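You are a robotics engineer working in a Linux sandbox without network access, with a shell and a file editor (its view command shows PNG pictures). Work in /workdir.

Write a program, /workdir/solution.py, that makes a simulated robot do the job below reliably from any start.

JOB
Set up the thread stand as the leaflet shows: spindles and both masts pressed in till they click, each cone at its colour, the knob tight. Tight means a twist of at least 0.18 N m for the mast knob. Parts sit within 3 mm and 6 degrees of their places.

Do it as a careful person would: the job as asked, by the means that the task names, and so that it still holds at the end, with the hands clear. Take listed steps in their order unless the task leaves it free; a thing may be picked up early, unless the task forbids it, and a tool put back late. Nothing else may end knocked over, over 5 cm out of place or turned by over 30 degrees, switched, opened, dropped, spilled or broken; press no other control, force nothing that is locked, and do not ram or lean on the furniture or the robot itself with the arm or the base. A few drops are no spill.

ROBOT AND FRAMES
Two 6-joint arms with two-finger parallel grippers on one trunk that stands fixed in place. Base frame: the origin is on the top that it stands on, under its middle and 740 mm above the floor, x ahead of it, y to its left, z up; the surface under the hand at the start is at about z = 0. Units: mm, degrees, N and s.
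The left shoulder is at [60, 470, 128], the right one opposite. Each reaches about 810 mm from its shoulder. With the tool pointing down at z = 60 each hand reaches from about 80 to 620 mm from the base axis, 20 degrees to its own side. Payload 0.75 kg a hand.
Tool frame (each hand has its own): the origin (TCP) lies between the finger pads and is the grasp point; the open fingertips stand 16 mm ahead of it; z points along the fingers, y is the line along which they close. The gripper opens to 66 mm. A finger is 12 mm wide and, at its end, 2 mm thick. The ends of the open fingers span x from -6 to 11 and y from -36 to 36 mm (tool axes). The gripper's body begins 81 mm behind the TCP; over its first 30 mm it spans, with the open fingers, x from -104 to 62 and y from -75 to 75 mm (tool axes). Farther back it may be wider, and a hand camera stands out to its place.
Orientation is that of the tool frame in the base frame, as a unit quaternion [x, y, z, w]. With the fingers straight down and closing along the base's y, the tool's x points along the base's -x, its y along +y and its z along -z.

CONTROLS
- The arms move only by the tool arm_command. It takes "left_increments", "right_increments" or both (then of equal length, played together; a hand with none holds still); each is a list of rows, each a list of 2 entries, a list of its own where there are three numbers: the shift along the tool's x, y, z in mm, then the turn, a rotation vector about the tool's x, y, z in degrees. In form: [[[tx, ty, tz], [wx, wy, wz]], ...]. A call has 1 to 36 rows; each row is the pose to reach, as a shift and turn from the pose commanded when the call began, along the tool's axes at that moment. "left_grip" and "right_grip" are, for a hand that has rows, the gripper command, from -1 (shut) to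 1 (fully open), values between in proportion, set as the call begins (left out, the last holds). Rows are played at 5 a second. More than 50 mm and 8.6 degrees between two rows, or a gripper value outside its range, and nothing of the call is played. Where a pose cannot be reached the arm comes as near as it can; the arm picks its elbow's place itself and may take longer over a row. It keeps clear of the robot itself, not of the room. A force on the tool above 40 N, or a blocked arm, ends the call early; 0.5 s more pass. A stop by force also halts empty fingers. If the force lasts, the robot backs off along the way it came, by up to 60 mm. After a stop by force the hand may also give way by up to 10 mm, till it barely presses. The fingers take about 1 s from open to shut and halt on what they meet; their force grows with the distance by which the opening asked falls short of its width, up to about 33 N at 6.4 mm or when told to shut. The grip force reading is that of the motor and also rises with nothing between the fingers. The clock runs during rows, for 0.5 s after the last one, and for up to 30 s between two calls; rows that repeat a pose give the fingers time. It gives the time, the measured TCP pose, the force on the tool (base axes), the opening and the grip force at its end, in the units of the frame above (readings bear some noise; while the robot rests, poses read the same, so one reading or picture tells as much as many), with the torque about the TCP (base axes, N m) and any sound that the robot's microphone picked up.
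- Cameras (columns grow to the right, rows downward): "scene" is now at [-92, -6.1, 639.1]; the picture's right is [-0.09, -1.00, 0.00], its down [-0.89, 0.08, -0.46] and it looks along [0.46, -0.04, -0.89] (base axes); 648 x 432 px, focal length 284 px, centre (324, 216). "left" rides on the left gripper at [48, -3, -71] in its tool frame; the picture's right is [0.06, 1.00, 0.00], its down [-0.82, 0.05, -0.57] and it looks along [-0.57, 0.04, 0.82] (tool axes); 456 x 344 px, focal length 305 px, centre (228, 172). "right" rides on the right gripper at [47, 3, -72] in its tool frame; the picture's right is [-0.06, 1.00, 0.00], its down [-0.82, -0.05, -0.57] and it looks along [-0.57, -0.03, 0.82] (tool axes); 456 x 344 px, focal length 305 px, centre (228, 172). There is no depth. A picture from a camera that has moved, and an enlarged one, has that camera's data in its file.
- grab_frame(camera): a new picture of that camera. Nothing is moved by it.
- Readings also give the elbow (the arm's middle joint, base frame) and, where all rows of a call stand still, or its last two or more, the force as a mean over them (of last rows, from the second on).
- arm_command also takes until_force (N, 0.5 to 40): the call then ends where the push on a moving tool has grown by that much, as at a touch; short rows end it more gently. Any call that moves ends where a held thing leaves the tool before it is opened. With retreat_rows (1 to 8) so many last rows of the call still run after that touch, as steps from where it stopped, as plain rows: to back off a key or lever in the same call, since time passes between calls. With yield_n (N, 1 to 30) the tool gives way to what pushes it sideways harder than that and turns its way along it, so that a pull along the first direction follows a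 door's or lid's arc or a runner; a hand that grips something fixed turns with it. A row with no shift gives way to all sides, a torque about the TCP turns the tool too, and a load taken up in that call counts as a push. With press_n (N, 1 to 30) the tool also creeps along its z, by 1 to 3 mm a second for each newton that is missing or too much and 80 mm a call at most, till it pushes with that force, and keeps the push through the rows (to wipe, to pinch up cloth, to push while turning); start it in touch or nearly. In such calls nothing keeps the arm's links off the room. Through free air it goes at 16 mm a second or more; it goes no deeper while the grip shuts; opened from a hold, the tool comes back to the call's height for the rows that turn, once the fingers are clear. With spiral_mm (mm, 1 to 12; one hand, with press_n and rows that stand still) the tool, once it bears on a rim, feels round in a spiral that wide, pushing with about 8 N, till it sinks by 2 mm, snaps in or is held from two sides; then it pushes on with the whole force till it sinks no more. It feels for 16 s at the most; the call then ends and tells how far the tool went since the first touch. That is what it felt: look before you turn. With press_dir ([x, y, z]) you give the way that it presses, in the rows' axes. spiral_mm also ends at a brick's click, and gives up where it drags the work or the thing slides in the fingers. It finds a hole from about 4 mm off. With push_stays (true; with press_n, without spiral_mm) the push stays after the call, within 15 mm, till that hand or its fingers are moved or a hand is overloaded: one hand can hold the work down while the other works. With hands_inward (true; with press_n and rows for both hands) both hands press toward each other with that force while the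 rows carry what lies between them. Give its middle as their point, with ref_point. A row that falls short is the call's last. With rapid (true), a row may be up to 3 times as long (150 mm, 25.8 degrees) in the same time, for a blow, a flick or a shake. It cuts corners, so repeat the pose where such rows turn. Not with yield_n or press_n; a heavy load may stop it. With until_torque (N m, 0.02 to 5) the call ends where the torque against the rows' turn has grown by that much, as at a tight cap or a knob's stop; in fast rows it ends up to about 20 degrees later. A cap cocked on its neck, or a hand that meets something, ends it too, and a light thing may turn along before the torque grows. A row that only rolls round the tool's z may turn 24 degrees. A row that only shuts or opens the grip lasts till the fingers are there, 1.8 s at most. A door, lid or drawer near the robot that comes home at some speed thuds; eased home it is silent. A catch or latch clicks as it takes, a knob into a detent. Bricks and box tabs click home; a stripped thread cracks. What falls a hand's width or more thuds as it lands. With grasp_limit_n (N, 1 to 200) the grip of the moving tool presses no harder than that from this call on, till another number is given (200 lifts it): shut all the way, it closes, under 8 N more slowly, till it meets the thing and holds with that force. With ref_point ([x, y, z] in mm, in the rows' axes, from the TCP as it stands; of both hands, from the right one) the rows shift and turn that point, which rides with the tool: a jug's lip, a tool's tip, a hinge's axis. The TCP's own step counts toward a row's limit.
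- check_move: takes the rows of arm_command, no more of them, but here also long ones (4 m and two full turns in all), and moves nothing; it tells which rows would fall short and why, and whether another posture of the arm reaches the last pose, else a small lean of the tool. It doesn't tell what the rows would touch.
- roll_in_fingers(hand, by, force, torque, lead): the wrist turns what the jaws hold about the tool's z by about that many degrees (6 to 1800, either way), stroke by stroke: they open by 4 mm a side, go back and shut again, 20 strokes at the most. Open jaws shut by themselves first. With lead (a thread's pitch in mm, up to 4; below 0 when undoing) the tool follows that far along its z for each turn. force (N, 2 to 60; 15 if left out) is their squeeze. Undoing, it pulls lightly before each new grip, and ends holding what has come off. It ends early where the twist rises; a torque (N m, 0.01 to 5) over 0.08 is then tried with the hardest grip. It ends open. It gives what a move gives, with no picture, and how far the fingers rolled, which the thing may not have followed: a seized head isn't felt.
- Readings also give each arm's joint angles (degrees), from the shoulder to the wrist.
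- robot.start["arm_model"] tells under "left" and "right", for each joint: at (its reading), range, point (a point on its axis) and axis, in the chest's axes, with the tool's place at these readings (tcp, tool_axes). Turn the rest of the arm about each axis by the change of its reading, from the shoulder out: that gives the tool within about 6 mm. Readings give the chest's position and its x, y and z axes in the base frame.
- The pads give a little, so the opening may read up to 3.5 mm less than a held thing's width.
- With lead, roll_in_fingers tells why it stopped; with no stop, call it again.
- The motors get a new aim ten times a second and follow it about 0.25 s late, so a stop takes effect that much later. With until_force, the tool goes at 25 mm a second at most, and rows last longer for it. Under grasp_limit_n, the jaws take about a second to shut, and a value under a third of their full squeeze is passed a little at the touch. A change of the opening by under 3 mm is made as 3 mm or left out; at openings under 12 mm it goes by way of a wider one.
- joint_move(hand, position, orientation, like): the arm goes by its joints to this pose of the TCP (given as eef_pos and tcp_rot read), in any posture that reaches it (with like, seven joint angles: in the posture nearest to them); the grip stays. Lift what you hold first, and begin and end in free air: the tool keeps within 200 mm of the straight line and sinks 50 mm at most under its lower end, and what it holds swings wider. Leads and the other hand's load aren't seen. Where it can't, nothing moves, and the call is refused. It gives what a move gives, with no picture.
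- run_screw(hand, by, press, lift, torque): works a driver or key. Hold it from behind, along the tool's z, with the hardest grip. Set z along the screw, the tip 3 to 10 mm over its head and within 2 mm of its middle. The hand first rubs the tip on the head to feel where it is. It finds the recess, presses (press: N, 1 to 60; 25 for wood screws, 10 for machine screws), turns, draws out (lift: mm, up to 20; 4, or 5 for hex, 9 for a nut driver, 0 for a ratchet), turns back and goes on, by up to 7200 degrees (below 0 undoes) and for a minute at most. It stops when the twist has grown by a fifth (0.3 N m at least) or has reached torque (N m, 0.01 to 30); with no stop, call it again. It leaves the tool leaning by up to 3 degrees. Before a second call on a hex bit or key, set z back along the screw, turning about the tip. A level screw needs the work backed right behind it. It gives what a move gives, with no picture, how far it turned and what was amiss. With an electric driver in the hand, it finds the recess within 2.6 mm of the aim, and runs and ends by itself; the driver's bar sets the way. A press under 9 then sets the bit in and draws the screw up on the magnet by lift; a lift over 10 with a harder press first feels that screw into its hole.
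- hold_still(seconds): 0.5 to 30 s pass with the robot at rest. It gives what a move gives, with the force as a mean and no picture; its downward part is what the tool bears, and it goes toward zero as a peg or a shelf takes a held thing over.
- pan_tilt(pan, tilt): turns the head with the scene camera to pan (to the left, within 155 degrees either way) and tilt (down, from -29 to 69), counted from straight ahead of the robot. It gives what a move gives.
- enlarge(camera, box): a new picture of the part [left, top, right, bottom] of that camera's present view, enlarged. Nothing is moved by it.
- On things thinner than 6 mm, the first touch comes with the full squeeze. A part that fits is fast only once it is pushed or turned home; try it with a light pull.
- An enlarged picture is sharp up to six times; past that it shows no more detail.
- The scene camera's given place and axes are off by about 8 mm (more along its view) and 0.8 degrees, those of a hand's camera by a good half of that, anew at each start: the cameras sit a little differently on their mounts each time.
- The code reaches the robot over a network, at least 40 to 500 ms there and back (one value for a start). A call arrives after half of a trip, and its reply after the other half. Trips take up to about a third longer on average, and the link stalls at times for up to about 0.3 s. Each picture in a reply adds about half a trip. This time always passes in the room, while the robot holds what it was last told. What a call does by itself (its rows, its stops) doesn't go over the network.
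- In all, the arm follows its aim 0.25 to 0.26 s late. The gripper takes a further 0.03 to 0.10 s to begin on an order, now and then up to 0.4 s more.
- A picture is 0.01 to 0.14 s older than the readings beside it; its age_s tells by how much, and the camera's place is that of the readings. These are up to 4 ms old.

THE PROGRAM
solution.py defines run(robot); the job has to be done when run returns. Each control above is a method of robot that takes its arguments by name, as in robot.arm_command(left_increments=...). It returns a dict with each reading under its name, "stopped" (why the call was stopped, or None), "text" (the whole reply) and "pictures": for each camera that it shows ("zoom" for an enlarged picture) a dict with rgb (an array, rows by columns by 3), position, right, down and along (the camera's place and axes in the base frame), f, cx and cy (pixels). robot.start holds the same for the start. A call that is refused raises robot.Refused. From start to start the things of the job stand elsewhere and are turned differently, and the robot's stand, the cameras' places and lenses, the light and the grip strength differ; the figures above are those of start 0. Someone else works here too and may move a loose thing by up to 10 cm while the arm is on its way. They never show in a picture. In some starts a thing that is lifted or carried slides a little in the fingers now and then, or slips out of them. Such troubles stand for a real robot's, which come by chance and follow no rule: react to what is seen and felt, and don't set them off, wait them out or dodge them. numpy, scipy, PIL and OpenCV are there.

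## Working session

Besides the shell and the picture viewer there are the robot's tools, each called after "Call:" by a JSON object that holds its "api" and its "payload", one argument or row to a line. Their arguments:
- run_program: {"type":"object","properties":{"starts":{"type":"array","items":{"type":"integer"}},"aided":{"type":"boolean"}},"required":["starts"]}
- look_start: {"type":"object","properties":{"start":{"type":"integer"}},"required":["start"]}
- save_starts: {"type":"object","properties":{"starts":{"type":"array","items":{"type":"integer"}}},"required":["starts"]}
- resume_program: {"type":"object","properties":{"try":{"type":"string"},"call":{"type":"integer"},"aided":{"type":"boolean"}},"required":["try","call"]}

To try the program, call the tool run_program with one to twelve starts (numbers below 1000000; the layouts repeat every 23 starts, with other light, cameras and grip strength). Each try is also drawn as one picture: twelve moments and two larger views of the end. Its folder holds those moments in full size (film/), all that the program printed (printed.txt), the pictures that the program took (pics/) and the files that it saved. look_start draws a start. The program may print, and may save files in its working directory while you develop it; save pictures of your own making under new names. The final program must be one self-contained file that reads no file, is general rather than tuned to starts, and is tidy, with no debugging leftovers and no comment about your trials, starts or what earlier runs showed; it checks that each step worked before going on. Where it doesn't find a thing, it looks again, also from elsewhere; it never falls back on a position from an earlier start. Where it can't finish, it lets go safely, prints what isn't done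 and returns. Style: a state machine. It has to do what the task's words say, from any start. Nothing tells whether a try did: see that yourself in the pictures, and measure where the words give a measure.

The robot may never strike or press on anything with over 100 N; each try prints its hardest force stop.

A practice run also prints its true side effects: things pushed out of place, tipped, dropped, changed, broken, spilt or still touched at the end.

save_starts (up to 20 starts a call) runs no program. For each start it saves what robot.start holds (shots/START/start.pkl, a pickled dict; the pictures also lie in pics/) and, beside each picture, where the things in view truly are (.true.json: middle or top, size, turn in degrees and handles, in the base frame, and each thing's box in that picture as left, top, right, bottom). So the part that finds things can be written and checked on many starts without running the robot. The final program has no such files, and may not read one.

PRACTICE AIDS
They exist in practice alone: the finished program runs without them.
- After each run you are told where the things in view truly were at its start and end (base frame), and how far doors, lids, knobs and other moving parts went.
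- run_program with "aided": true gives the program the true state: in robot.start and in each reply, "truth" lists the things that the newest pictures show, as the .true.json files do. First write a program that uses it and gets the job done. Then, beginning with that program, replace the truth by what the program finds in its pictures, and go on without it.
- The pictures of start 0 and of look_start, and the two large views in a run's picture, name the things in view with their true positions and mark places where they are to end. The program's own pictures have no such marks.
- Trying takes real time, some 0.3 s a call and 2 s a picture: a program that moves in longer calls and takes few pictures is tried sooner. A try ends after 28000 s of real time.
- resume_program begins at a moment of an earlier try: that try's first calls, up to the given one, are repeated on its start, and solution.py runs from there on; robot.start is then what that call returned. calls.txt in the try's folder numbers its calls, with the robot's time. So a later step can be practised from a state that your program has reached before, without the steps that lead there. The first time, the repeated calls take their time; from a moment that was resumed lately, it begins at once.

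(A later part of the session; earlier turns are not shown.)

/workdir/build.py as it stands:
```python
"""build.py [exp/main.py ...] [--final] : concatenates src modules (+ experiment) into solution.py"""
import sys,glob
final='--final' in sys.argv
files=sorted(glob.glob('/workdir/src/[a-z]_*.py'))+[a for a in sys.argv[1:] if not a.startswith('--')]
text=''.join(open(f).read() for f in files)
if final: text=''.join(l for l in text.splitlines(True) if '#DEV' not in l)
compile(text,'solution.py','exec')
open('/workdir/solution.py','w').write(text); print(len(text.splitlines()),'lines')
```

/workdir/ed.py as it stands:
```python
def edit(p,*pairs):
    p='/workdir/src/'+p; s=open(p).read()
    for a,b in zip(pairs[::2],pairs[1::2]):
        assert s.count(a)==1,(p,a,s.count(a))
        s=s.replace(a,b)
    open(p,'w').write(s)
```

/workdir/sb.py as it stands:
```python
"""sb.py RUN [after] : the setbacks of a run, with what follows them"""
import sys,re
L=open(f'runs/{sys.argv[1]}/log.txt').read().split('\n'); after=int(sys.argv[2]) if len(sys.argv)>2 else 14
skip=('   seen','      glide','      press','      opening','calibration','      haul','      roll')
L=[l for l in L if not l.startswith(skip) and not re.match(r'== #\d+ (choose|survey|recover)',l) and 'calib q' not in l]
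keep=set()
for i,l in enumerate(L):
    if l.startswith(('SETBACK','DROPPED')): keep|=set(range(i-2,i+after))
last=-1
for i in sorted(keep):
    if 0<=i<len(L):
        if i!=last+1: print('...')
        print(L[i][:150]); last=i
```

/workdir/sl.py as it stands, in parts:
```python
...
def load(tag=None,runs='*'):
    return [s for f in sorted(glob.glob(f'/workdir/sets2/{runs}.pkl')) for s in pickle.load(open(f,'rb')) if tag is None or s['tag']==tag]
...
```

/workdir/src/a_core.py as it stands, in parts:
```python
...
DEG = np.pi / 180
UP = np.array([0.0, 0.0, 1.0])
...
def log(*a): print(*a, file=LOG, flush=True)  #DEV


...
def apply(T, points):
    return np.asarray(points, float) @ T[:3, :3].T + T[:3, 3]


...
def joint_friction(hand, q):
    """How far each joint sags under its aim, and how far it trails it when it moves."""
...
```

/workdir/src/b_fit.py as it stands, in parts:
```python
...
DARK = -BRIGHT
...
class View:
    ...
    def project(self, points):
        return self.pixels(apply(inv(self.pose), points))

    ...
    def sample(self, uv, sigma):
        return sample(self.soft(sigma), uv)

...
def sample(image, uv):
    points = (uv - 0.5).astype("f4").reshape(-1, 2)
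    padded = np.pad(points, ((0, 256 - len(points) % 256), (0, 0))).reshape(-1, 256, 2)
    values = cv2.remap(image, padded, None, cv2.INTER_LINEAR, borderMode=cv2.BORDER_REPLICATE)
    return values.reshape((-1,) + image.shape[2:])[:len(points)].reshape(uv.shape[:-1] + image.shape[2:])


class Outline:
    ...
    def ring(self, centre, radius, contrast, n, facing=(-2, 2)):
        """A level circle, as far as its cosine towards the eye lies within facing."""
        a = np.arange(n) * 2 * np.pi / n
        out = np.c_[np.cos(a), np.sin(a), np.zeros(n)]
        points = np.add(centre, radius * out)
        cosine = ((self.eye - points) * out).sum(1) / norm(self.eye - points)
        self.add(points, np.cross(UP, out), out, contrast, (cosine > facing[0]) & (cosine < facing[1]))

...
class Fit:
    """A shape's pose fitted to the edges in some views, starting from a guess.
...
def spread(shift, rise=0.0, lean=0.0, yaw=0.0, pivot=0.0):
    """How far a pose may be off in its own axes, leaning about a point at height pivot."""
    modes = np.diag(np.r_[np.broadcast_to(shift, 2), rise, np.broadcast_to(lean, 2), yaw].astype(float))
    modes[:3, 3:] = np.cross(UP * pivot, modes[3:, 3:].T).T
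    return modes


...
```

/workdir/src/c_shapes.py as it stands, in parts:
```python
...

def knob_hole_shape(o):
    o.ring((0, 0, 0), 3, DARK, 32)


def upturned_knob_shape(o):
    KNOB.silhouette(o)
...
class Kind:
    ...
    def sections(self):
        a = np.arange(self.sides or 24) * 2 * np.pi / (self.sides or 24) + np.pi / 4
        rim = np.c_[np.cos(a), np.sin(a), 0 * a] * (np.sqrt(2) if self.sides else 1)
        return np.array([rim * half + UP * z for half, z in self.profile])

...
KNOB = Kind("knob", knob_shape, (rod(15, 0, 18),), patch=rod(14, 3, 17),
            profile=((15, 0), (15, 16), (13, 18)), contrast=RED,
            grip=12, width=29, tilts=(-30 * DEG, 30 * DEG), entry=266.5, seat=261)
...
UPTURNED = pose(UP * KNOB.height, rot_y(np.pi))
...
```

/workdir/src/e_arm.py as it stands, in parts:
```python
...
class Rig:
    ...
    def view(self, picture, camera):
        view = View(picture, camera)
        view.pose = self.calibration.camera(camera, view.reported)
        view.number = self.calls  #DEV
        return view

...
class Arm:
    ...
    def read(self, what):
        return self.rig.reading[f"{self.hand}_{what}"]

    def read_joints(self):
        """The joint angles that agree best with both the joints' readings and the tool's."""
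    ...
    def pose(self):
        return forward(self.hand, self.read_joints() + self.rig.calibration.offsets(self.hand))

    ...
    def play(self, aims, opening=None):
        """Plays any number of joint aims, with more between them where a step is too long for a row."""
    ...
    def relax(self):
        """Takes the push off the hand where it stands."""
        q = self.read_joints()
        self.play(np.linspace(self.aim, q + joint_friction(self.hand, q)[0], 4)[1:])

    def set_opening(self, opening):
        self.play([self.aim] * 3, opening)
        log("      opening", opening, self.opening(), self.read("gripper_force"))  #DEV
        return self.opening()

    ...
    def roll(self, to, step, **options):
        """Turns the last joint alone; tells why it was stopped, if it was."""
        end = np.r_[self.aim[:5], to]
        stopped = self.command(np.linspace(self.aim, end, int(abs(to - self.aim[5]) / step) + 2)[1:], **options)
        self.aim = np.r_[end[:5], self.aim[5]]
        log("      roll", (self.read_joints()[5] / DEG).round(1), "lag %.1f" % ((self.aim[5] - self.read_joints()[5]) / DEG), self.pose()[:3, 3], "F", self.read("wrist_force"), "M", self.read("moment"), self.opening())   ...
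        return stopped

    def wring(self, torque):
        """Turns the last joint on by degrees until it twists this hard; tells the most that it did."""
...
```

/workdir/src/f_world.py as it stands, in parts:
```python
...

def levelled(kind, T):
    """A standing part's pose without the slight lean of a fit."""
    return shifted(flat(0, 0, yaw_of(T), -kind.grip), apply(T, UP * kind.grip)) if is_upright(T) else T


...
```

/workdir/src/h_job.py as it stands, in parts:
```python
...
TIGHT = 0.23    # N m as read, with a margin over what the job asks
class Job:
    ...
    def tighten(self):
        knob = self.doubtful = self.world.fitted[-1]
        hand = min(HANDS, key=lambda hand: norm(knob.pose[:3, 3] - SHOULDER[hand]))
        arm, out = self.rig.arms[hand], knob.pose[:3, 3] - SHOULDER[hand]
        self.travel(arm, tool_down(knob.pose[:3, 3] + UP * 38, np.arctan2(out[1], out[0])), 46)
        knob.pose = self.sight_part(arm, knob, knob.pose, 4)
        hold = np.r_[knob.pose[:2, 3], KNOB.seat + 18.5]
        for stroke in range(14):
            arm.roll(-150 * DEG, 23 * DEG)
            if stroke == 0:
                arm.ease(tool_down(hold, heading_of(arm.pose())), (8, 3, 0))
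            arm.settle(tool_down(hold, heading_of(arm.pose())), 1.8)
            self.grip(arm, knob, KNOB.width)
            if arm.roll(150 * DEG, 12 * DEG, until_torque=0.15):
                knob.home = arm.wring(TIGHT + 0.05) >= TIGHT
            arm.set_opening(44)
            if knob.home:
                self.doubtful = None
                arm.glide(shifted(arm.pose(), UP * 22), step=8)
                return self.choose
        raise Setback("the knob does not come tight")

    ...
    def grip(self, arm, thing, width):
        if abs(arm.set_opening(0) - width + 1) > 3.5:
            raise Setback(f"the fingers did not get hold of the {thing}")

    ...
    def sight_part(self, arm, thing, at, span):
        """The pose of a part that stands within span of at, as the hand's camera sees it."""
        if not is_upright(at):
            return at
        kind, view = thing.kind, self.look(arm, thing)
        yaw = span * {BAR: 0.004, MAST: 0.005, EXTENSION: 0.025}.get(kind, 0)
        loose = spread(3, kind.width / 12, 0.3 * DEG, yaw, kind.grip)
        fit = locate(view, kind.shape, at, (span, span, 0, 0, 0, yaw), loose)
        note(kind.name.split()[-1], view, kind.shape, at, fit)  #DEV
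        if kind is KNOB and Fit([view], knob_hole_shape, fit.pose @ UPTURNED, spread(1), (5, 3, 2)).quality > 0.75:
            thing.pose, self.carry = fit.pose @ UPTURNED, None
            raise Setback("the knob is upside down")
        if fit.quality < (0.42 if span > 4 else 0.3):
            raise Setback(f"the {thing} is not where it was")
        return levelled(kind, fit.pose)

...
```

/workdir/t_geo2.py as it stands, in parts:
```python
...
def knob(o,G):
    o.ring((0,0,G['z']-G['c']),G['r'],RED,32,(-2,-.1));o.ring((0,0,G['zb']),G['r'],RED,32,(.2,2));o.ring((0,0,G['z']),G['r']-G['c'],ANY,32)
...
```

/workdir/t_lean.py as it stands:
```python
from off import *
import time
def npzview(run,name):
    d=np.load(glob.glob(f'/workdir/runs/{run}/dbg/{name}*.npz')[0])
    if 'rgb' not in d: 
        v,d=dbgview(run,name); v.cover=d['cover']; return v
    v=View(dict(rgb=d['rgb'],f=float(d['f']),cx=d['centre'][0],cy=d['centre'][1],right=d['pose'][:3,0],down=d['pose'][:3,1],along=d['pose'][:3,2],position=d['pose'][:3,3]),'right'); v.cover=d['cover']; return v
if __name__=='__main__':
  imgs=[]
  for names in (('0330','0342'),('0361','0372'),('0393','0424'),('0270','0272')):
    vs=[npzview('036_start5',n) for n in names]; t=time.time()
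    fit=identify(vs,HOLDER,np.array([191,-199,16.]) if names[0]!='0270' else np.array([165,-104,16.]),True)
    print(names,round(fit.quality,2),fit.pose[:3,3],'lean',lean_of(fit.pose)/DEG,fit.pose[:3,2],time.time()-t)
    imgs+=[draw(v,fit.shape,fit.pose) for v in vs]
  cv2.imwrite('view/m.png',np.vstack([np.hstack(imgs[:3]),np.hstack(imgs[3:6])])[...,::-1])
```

```bash
cd /workdir && python3 sb.py 043_start125 16 | cut -c1-180; python3 sb.py 043_start122 12 | cut -c1-180; grep -E "^== |SETBACK|^pick" runs/043_start124/log.txt | grep -A8 -B2 SETBACK | cut -c1-150
```

```text
...
   #332 holder q=0.90 n=51 d [-1.3  2.1  1.7  0.   0.1 -0. ] at [568.9 -75.4   1.7]
   #334 holder q=0.91 n=49 d [-0.  -0.1  0.5  0.   0.1 -0. ] at [569.  -75.5   2.2]
SETBACK pick the fingers did not get hold of the cone holder
== #347 review t=733
   #349 examine_holder q=0.74 n=125 d [-2.2  1.2  2.3  0.   0.  -0. ] at [568.9 -74.9   2.3]
   #351 examine_holder q=0.74 n=125 d [-2.2  1.2  2.3  0.   0.  -0. ] at [568.9 -74.9   2.3]
   #353 examine_holder q=0.74 n=125 d [-2.2  1.2  2.3  0.   0.  -0. ] at [568.9 -74.9   2.3]
== #353 pick t=755
pick cone holder [568.87 -74.9    2.32] lean 0 to 145.0 [  81.72 -164.12   23.2 ] lean 0 right tilt 30 30 cost 2.1
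   #355 holder q=0.86 n=48 d [-0.1  0.3 -0.2  0.   0.1  0. ] at [568.6 -74.8   2.1]
   #357 holder q=0.94 n=50 d [-0.7  0.2  0.2 -0.   0.1  0. ] at [568.1 -75.3   2.3]
      held [-2.51  1.67 -2.    0.14  0.53  0.1 ]
== #361 place t=780
   #364 held_holder q=0.88 n=47 d [-0.2  0.5 -3.2  0.2  1.5 -0. ] at [  80.2 -164.   120.3]
   #375 placed_holder q=0.58 n=14 d [ 0.3 -0.4 -1.3  0.  -0.1  0. ] at [  82.2 -164.2   21.9]
== #375 pick t=808
pick yellow cone [255.91 485.73   0.  ] lean 0 to 145.0 [  81.72 -164.12   26.  ] lean 0 left tilt -40 -40 cost 2.1
   #378 cone q=0.87 n=81 d [-0.1  0.6  0.  -0.  -0.1  0. ] at [255.5 486.2   0. ]
...
   #76 base q=0.71 n=74 d [-0.3  0.7  0.   0.   0.   0.1] at [521.  -13.7   0. ]
      #86 arm_command ['stopped in row 3 (left hand): the held thing left the tool; the commanded pose is now the measured one']
SETBACK haul the left arm was stopped: stopped in row 3 (left hand): the held thing left the tool; the commanded pose is now the measured one
base 0.873871 0.9740171131787816 [344.24 -81.83   0.  ] 2.0317460317460316 0.0
== #95 calibrate t=203
== #108 make_room t=248
== #108 haul t=248
   #110 base q=0.91 n=58 d [-0.5 -1.9  0.   0.   0.   0.5] at [345.2 -83.6   0. ]
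   #119 base q=0.93 n=74 d [ 4.   1.2  0.  -0.  -0.   1.6] at [308.2 -74.6   0. ]
== #119 make_room t=274
== #119 haul t=274
   #121 base q=0.74 n=53 d [ 0.  -1.1  0.  -0.  -0.   0.5] at [308.6 -75.6   0. ]
   #131 base q=0.95 n=73 d [ 1.7 -1.1  0.  -0.  -0.   1.7] at [247.3 -73.7   0. ]
== #131 make_room t=294
pick teal cone [182.49 207.58   0.  ] lean 0 to -60.0 [ 350.89 -120.97   26.  ] lean 0 right tilt 40 40 cost 1.9
== #323 place t=610
SETBACK place the right arm was stopped: stopped in row 6 (right hand): the held thing left the tool; the commanded pose is now the measured one
== #324 recover t=612
== #326 survey t=615
== #333 choose t=622
== #333 review t=622
== #342 choose t=662
== #342 pick t=662
pick teal cone [181.63 207.36   0.43] lean 0 to -60.0 [ 350.89 -120.97   26.  ] lean 0 left tilt 40 40 cost 2.0
== #350 place t=694
--
pick mast extension [ 214.63 -384.3     0.  ] lean 0 to 0.0 [ 291.99 -114.09  151.5 ] lean 0 right tilt -15 -15 cost 0.4
== #452 place t=873
SETBACK place the right arm was stopped: stopped in row 5 (right hand): the held thing left the tool; the commanded pose is now the measured one
== #453 recover t=875
== #455 survey t=878
== #462 choose t=880
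== #462 review t=880
== #468 choose t=898
== #468 pick t=898
pick mast extension [ 213.15 -387.75   -0.16] lean 0 to 0.0 [ 291.99 -114.09  151.5 ] lean 0 right tilt -15 -15 cost 2.4
== #476 place t=914
```

```bash
cd /workdir && L=runs/043_start125/log.txt; grep -B14 -A3 "SETBACK" $L | cut -c1-170; grep -h -B1 "held \[" runs/043_*/log.txt | grep -A1 -E "opening 0 (3[0-9])\." | grep opening | awk '{print $3}' | sort -n | uniq -c | tr '\n' ';'
```

```text
      glide [ 0.56 -0.2  -0.03] [ 0.1 -0.3 -0. ] z 61.9 [0.0, -1.6, 2.8]
      glide [ 0.87 -0.25  0.2 ] [-0.2  0.3 -0.2] z 54.5 [-0.2, -4.0, 3.5]
      opening 53.5 53.3 0.1
      glide [-0.84  1.19  1.23] [ 0.6  0.  -0. ] z 88.0 [0.2, -1.1, -2.0]
   #330 placed_holder q=0.74 n=26 d [ 0.7  0.3 -1.2  0.   0.1 -0. ] at [ 154.  -118.2   22. ]
== #330 choose t=707
== #330 pick t=707
pick cone holder [571.05 -76.56   0.  ] lean 0 to 145.0 [  81.72 -164.12   23.2 ] lean 0 right tilt 20 20 cost 2.1
   #332 holder q=0.90 n=51 d [-1.3  2.1  1.7  0.   0.1 -0. ] at [568.9 -75.4   1.7]
      glide [-1.23 -0.79 -1.28] [ 0.  -0.2 -0. ] z 37.5 [-5.6, -3.2, 0.4]
   #334 holder q=0.91 n=49 d [-0.  -0.1  0.5  0.   0.1 -0. ] at [569.  -75.5   2.2]
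      glide [-1.4  -0.57 -0.76] [ 0.2 -0.1 -0. ] z 33.3 [-5.7, -4.1, -0.3]
      glide [-1.81 -0.94 -0.6 ] [ 0.1 -0.  -0.1] z 29.5 [-5.5, -3.0, 0.2]
      opening 0 45.1 32.6
SETBACK pick the fingers did not get hold of the cone holder
== #338 recover t=724
      opening 61.1 61.0 0.1
== #340 survey t=727
      1 31.5;      1 31.8;      2 32.0;      3 32.1;      2 32.2;      3 32.3;      3 32.4;      3 32.5;      4 32.6;      2 32.8;      6 32.9;      7 33.0;      5 33.1;      2 33.2;      4 33.3;      2 33.4;      1 33.6;      1 33.8;
```

```bash
cd /workdir && cat > e1.py <<'E'
from ed import edit
edit('f_world.py','''def levelled(kind, T):''','''def has_hole(view, T):
    """Whether the middle of the knob's face at T is much darker than the rest of it."""
    rim = KNOB.sections[0] / KNOB.profile[0][0]
    light = view.sample(view.project(apply(T, np.multiply.outer((0, 1, 2, 3, 4, 8), rim))), 1.0).mean(-1)
    return np.median(light[-1]) - np.percentile(light[:-1], 5) > 0.45


def levelled(kind, T):''')
edit('c_shapes.py','''def knob_hole_shape(o):
    o.ring((0, 0, 0), 3, DARK, 32)


''','','''    knob_hole_shape(o)
''','''    o.ring((0, 0, 0), 3, DARK, 32)
''')
edit('h_job.py','''Fit([view], knob_hole_shape, fit.pose @ UPTURNED, spread(1), (5, 3, 2)).quality > 0.75:''','''fit.quality > 0.3 and has_hole(view, fit.pose @ UPTURNED):''',
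'''            self.grip(arm, knob, KNOB.width)
            if arm.roll(150 * DEG, 12 * DEG, until_torque=0.15):
                knob.home = arm.wring(TIGHT + 0.05) >= TIGHT
''','''            self.grip(arm, knob, KNOB.width)
            if stroke == 0:
                arm.bear_down(4)    # until the thread has taken, the knob could be lifted off
            if arm.roll(150 * DEG, 12 * DEG, until_torque=0.15):
                knob.home = arm.wring(TIGHT + 0.05) >= TIGHT
            elif stroke == 0:
                arm.relax()
''')
edit('e_arm.py','''    def set_opening(self, opening):''','''    def bear_down(self, force):
        """Leans on what the hand holds, by this much more than the joints' friction takes up."""
        q, lead = self.read_joints(), self.lead(-UP * force)
        sag, band = joint_friction(self.hand, q)
        self.play(np.linspace(self.aim, q + sag + lead + band * np.clip(lead / (0.1 * DEG), -1, 1), 3)[1:])
        log("      bear", self.pose()[:3, 3], self.read("wrist_force"))  #DEV

    def set_opening(self, opening):''')
E
python3 e1.py && cat > t_c.py <<'E'
from t_lean import *
for n in ('0539','0541','0749','0807','0503','0486'):
    v=npzview('043_start116',n); T=np.load(glob.glob(f'runs/043_start116/dbg/{n}*.npz')[0])['fit']; print(n,has_hole(v,T@UPTURNED))
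E
python3 t_c.py && python3 build.py && cp runs/043_start116/st/0501.pkl resume.pkl
```

```text
0539 True
0541 True
0749 True
0807 False
0503 False
0486 False
2596 lines
```

Call:
{"api": "resume_program", "payload": {
  "try": "043_start116",
  "call": 501
}}

```text
start 116: the program ran to its end; ended at 1224 s after 56 calls; force stops 0; side effects: none; picture: runs/044_start116/film.png
truly, at the start (base frame, mm): thread stand base middle [430.0, 27.0, 20.0], turned -5.0 degrees; cone holder middle [549.0, -408.0, 16.0], turned 143.0 degrees; overlock cone middle [242.0, 154.0, 48.0], turned 76.0 degrees; cone holder middle [180.0, -302.0, 16.0], turned 70.0 degrees; overlock cone middle [118.0, 193.0, 48.0], turned 169.0 degrees; cone holder middle [322.0, -496.0, 16.0], turned 118.0 degrees; overlock cone middle [389.0, 362.0, 48.0], turned -151.0 degrees; cone holder middle [506.0, -292.0, 16.0], turned 53.0 degrees; overlock cone middle [239.0, 420.0, 48.0], turned 155.0 degrees; thread guide bar middle [293.0, -71.0, 7.0], turned 178.0 degrees; spindle middle [389.0, -192.0, 59.0], turned -89.0 degrees; spindle middle [390.0, -230.0, 59.0], turned -89.0 degrees; spindle middle [390.0, -268.0, 59.0], turned -89.0 degrees; spindle middle [391.0, -306.0, 59.0], turned -89.0 degrees; lower mast middle [392.0, -346.0, 83.0], turned -89.0 degrees; mast extension middle [311.0, -284.0, 58.0], turned -72.0 degrees
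truly, at the end (base frame, mm): thread stand base middle [232.0, -91.0, 20.0], turned 20.0 degrees; overlock cone middle [95.0, -136.0, 75.0], turned 22.0 degrees; overlock cone middle [173.0, -109.0, 75.0], turned -140.0 degrees; overlock cone middle [287.0, -68.0, 75.0], turned 170.0 degrees; overlock cone middle [368.0, -39.0, 75.0], turned -155.0 degrees; thread guide bar middle [230.0, -88.0, 248.0], turned -160.0 degrees; lower mast middle [230.0, -88.0, 90.0], turned -70.0 degrees; mast extension middle [230.0, -88.0, 209.0], turned -70.0 degrees; mast knob middle [230.0, -88.0, 264.0], turned -70.0 degrees; spindle block middle [390.0, -270.0, 13.0], turned -89.0 degrees; leaflet middle [606.0, 346.0, 133.0], turned -99.0 degrees
The thread stand is set up.
```

```bash
cd /workdir && rm -f resume.pkl; grep -vE "seen |opening" $(ls -d runs/* | tail -1)/log.txt | cut -c1-150 | head -40
```

```text
== #501 tighten t=1077
   #503 knob q=0.64 n=42 d [-0.5 -0.   1.  -0.  -0.   0. ] at [231.1 -85.3 262. ]
      roll -149.2 lag -0.8 [231.77 -85.76 298.89] F [-0.3, 0.2, 0.7] M [-0.04, 0.06, 0.02] 46.2
      glide [ 0.3  -1.4   0.19] [ 0.3 -0.2  0.2] z 287.5 [1.8, 4.9, 3.2]
      glide [ 0.73  0.12 -5.13] [ 0.1 -0.  -0.3] z 282.5 [1.4, 1.5, 2.1]
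      glide [-1.11 -0.34  0.55] [-0.1 -0.1 -0.1] z 279.5 [-1.3, -3.2, -3.0]
      bear [230.02 -85.69 280.9 ] [0.1, -1.9, 0.4]
      roll 149.3 lag 0.7 [231.86 -86.15 279.81] F [0.0, -3.7, -0.7] M [0.19, -0.37, 0.02] 28.9
      roll -149.5 lag -0.5 [232.67 -85.77 282.61] F [0.4, 1.9, 1.3] M [-0.05, 0.09, 0.01] 43.9
      glide [ 0.69 -0.59  3.35] [ 0.3 -0.1  0.3] z 279.5 [3.0, 4.9, 3.3]
      roll 149.5 lag 0.5 [231.28 -85.73 282.31] F [1.6, 2.7, 0.2] M [-0.17, -0.18, 0.04] 28.9
      roll -149.5 lag -0.5 [229.98 -86.39 284.94] F [-1.0, -1.4, -3.2] M [0.08, -0.01, 0.02] 43.9
      glide [-0.22 -0.98  3.43] [ 0.1 -0.   0.5] z 279.5 [-1.9, -1.7, -2.0]
      glide [ 0.62 -0.08  0.64] [ 0.1 -0.2 -0.4] z 279.5 [-0.3, 0.7, 2.0]
      roll 149.3 lag 0.7 [231.88 -84.87 278.92] F [-1.6, -2.0, 1.0] M [-0.02, -0.16, 0.04] 28.6
      roll -149.4 lag -0.6 [231.87 -83.47 277.19] F [0.0, 1.6, 1.5] M [-0.06, 0.07, 0.03] 43.9
      glide [ 0.5   1.77 -2.18] [-0.1  0.1  0.5] z 279.5 [1.7, 3.7, 1.8]
      glide [-0.7   0.02  0.19] [-0.1  0.1 -0.4] z 279.5 [2.4, 1.9, -0.4]
      roll 149.4 lag 0.6 [231.26 -86.65 279.33] F [2.2, 1.6, -3.2] M [0.22, -0.2, 0.03] 28.6
      roll -149.4 lag -0.6 [229.91 -88.64 281.11] F [1.1, 2.3, -0.9] M [-0.02, 0.04, -0.03] 43.9
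      glide [-0.11  0.72  1.8 ] [ 0.5 -0.1  0.2] z 279.5 [-1.0, -3.3, -3.1]
      roll 149.6 lag 0.4 [231.89 -84.65 280.85] F [-1.2, -2.1, 0.2] M [0.0, -0.22, 0.02] 28.6
      roll -149.4 lag -0.6 [231.37 -83.74 281.5 ] F [-2.2, -4.1, -3.6] M [0.04, -0.04, -0.01] 43.9
      roll 149.5 lag 0.5 [231.79 -83.73 280.84] F [-1.3, -1.6, 1.6] M [-0.11, -0.26, 0.02] 28.6
      roll -149.5 lag -0.5 [232.08 -83.01 281.47] F [0.3, 1.3, 2.5] M [-0.05, 0.07, 0.03] 43.5
      glide [-0.1  -0.19 -0.  ] [0.  0.  0.2] z 279.5 [1.6, 5.0, 1.6]
      roll 149.8 lag 0.2 [231.44 -87.42 278.8 ] F [1.1, 3.5, -3.7] M [0.26, -0.1, 0.03] 28.6
      roll -148.9 lag -1.1 [229.98 -88.37 279.41] F [1.5, 4.9, 1.6] M [0.01, 0.04, 0.01] 43.5
      glide [-0.93 -1.89  0.61] [-0.1 -0.1  0.1] z 279.5 [-1.8, -3.4, -2.2]
      glide [-0.44  1.47  0.27] [ 0.2  0.1 -0.2] z 279.5 [-2.0, -3.8, -4.0]
      #548 arm_command ['stopped in row 10 (right hand): the torque grew by the amount asked; the commanded pose is now the measured one']
      roll -59.4 lag 0.0 [232.01 -85.13 279.64] F [-1.2, -1.3, 4.3] M [-0.06, 0.0, -0.23] 28.6
      roll -59.8 lag 1.4 [231.94 -85.2  279.64] F [-0.4, -3.7, -2.1] M [-0.02, -0.17, 0.01] 28.6
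      roll -59.8 lag 2.4 [232.03 -85.14 279.64] F [-0.8, -0.1, -0.9] M [0.1, -0.21, 0.19] 28.6
      roll -58.8 lag 2.4 [231.91 -85.17 279.69] F [-0.7, -2.9, -1.2] M [-0.05, -0.03, 0.25] 28.6
      roll -58.3 lag 2.9 [231.79 -85.15 279.7 ] F [0.7, 0.3, 6.0] M [-0.16, 0.02, 0.25] 28.6
      roll -57.3 lag 2.9 [231.81 -85.2  279.73] F [0.1, 1.5, 6.8] M [-0.16, 0.0, 0.29] 28.6
      glide [-0.85 -1.93  4.13] [ 0.  -0.   1.2] z 301.7 [-2.9, -4.0, -3.6]
== #556 choose t=1218
== #556 finish t=1218
```

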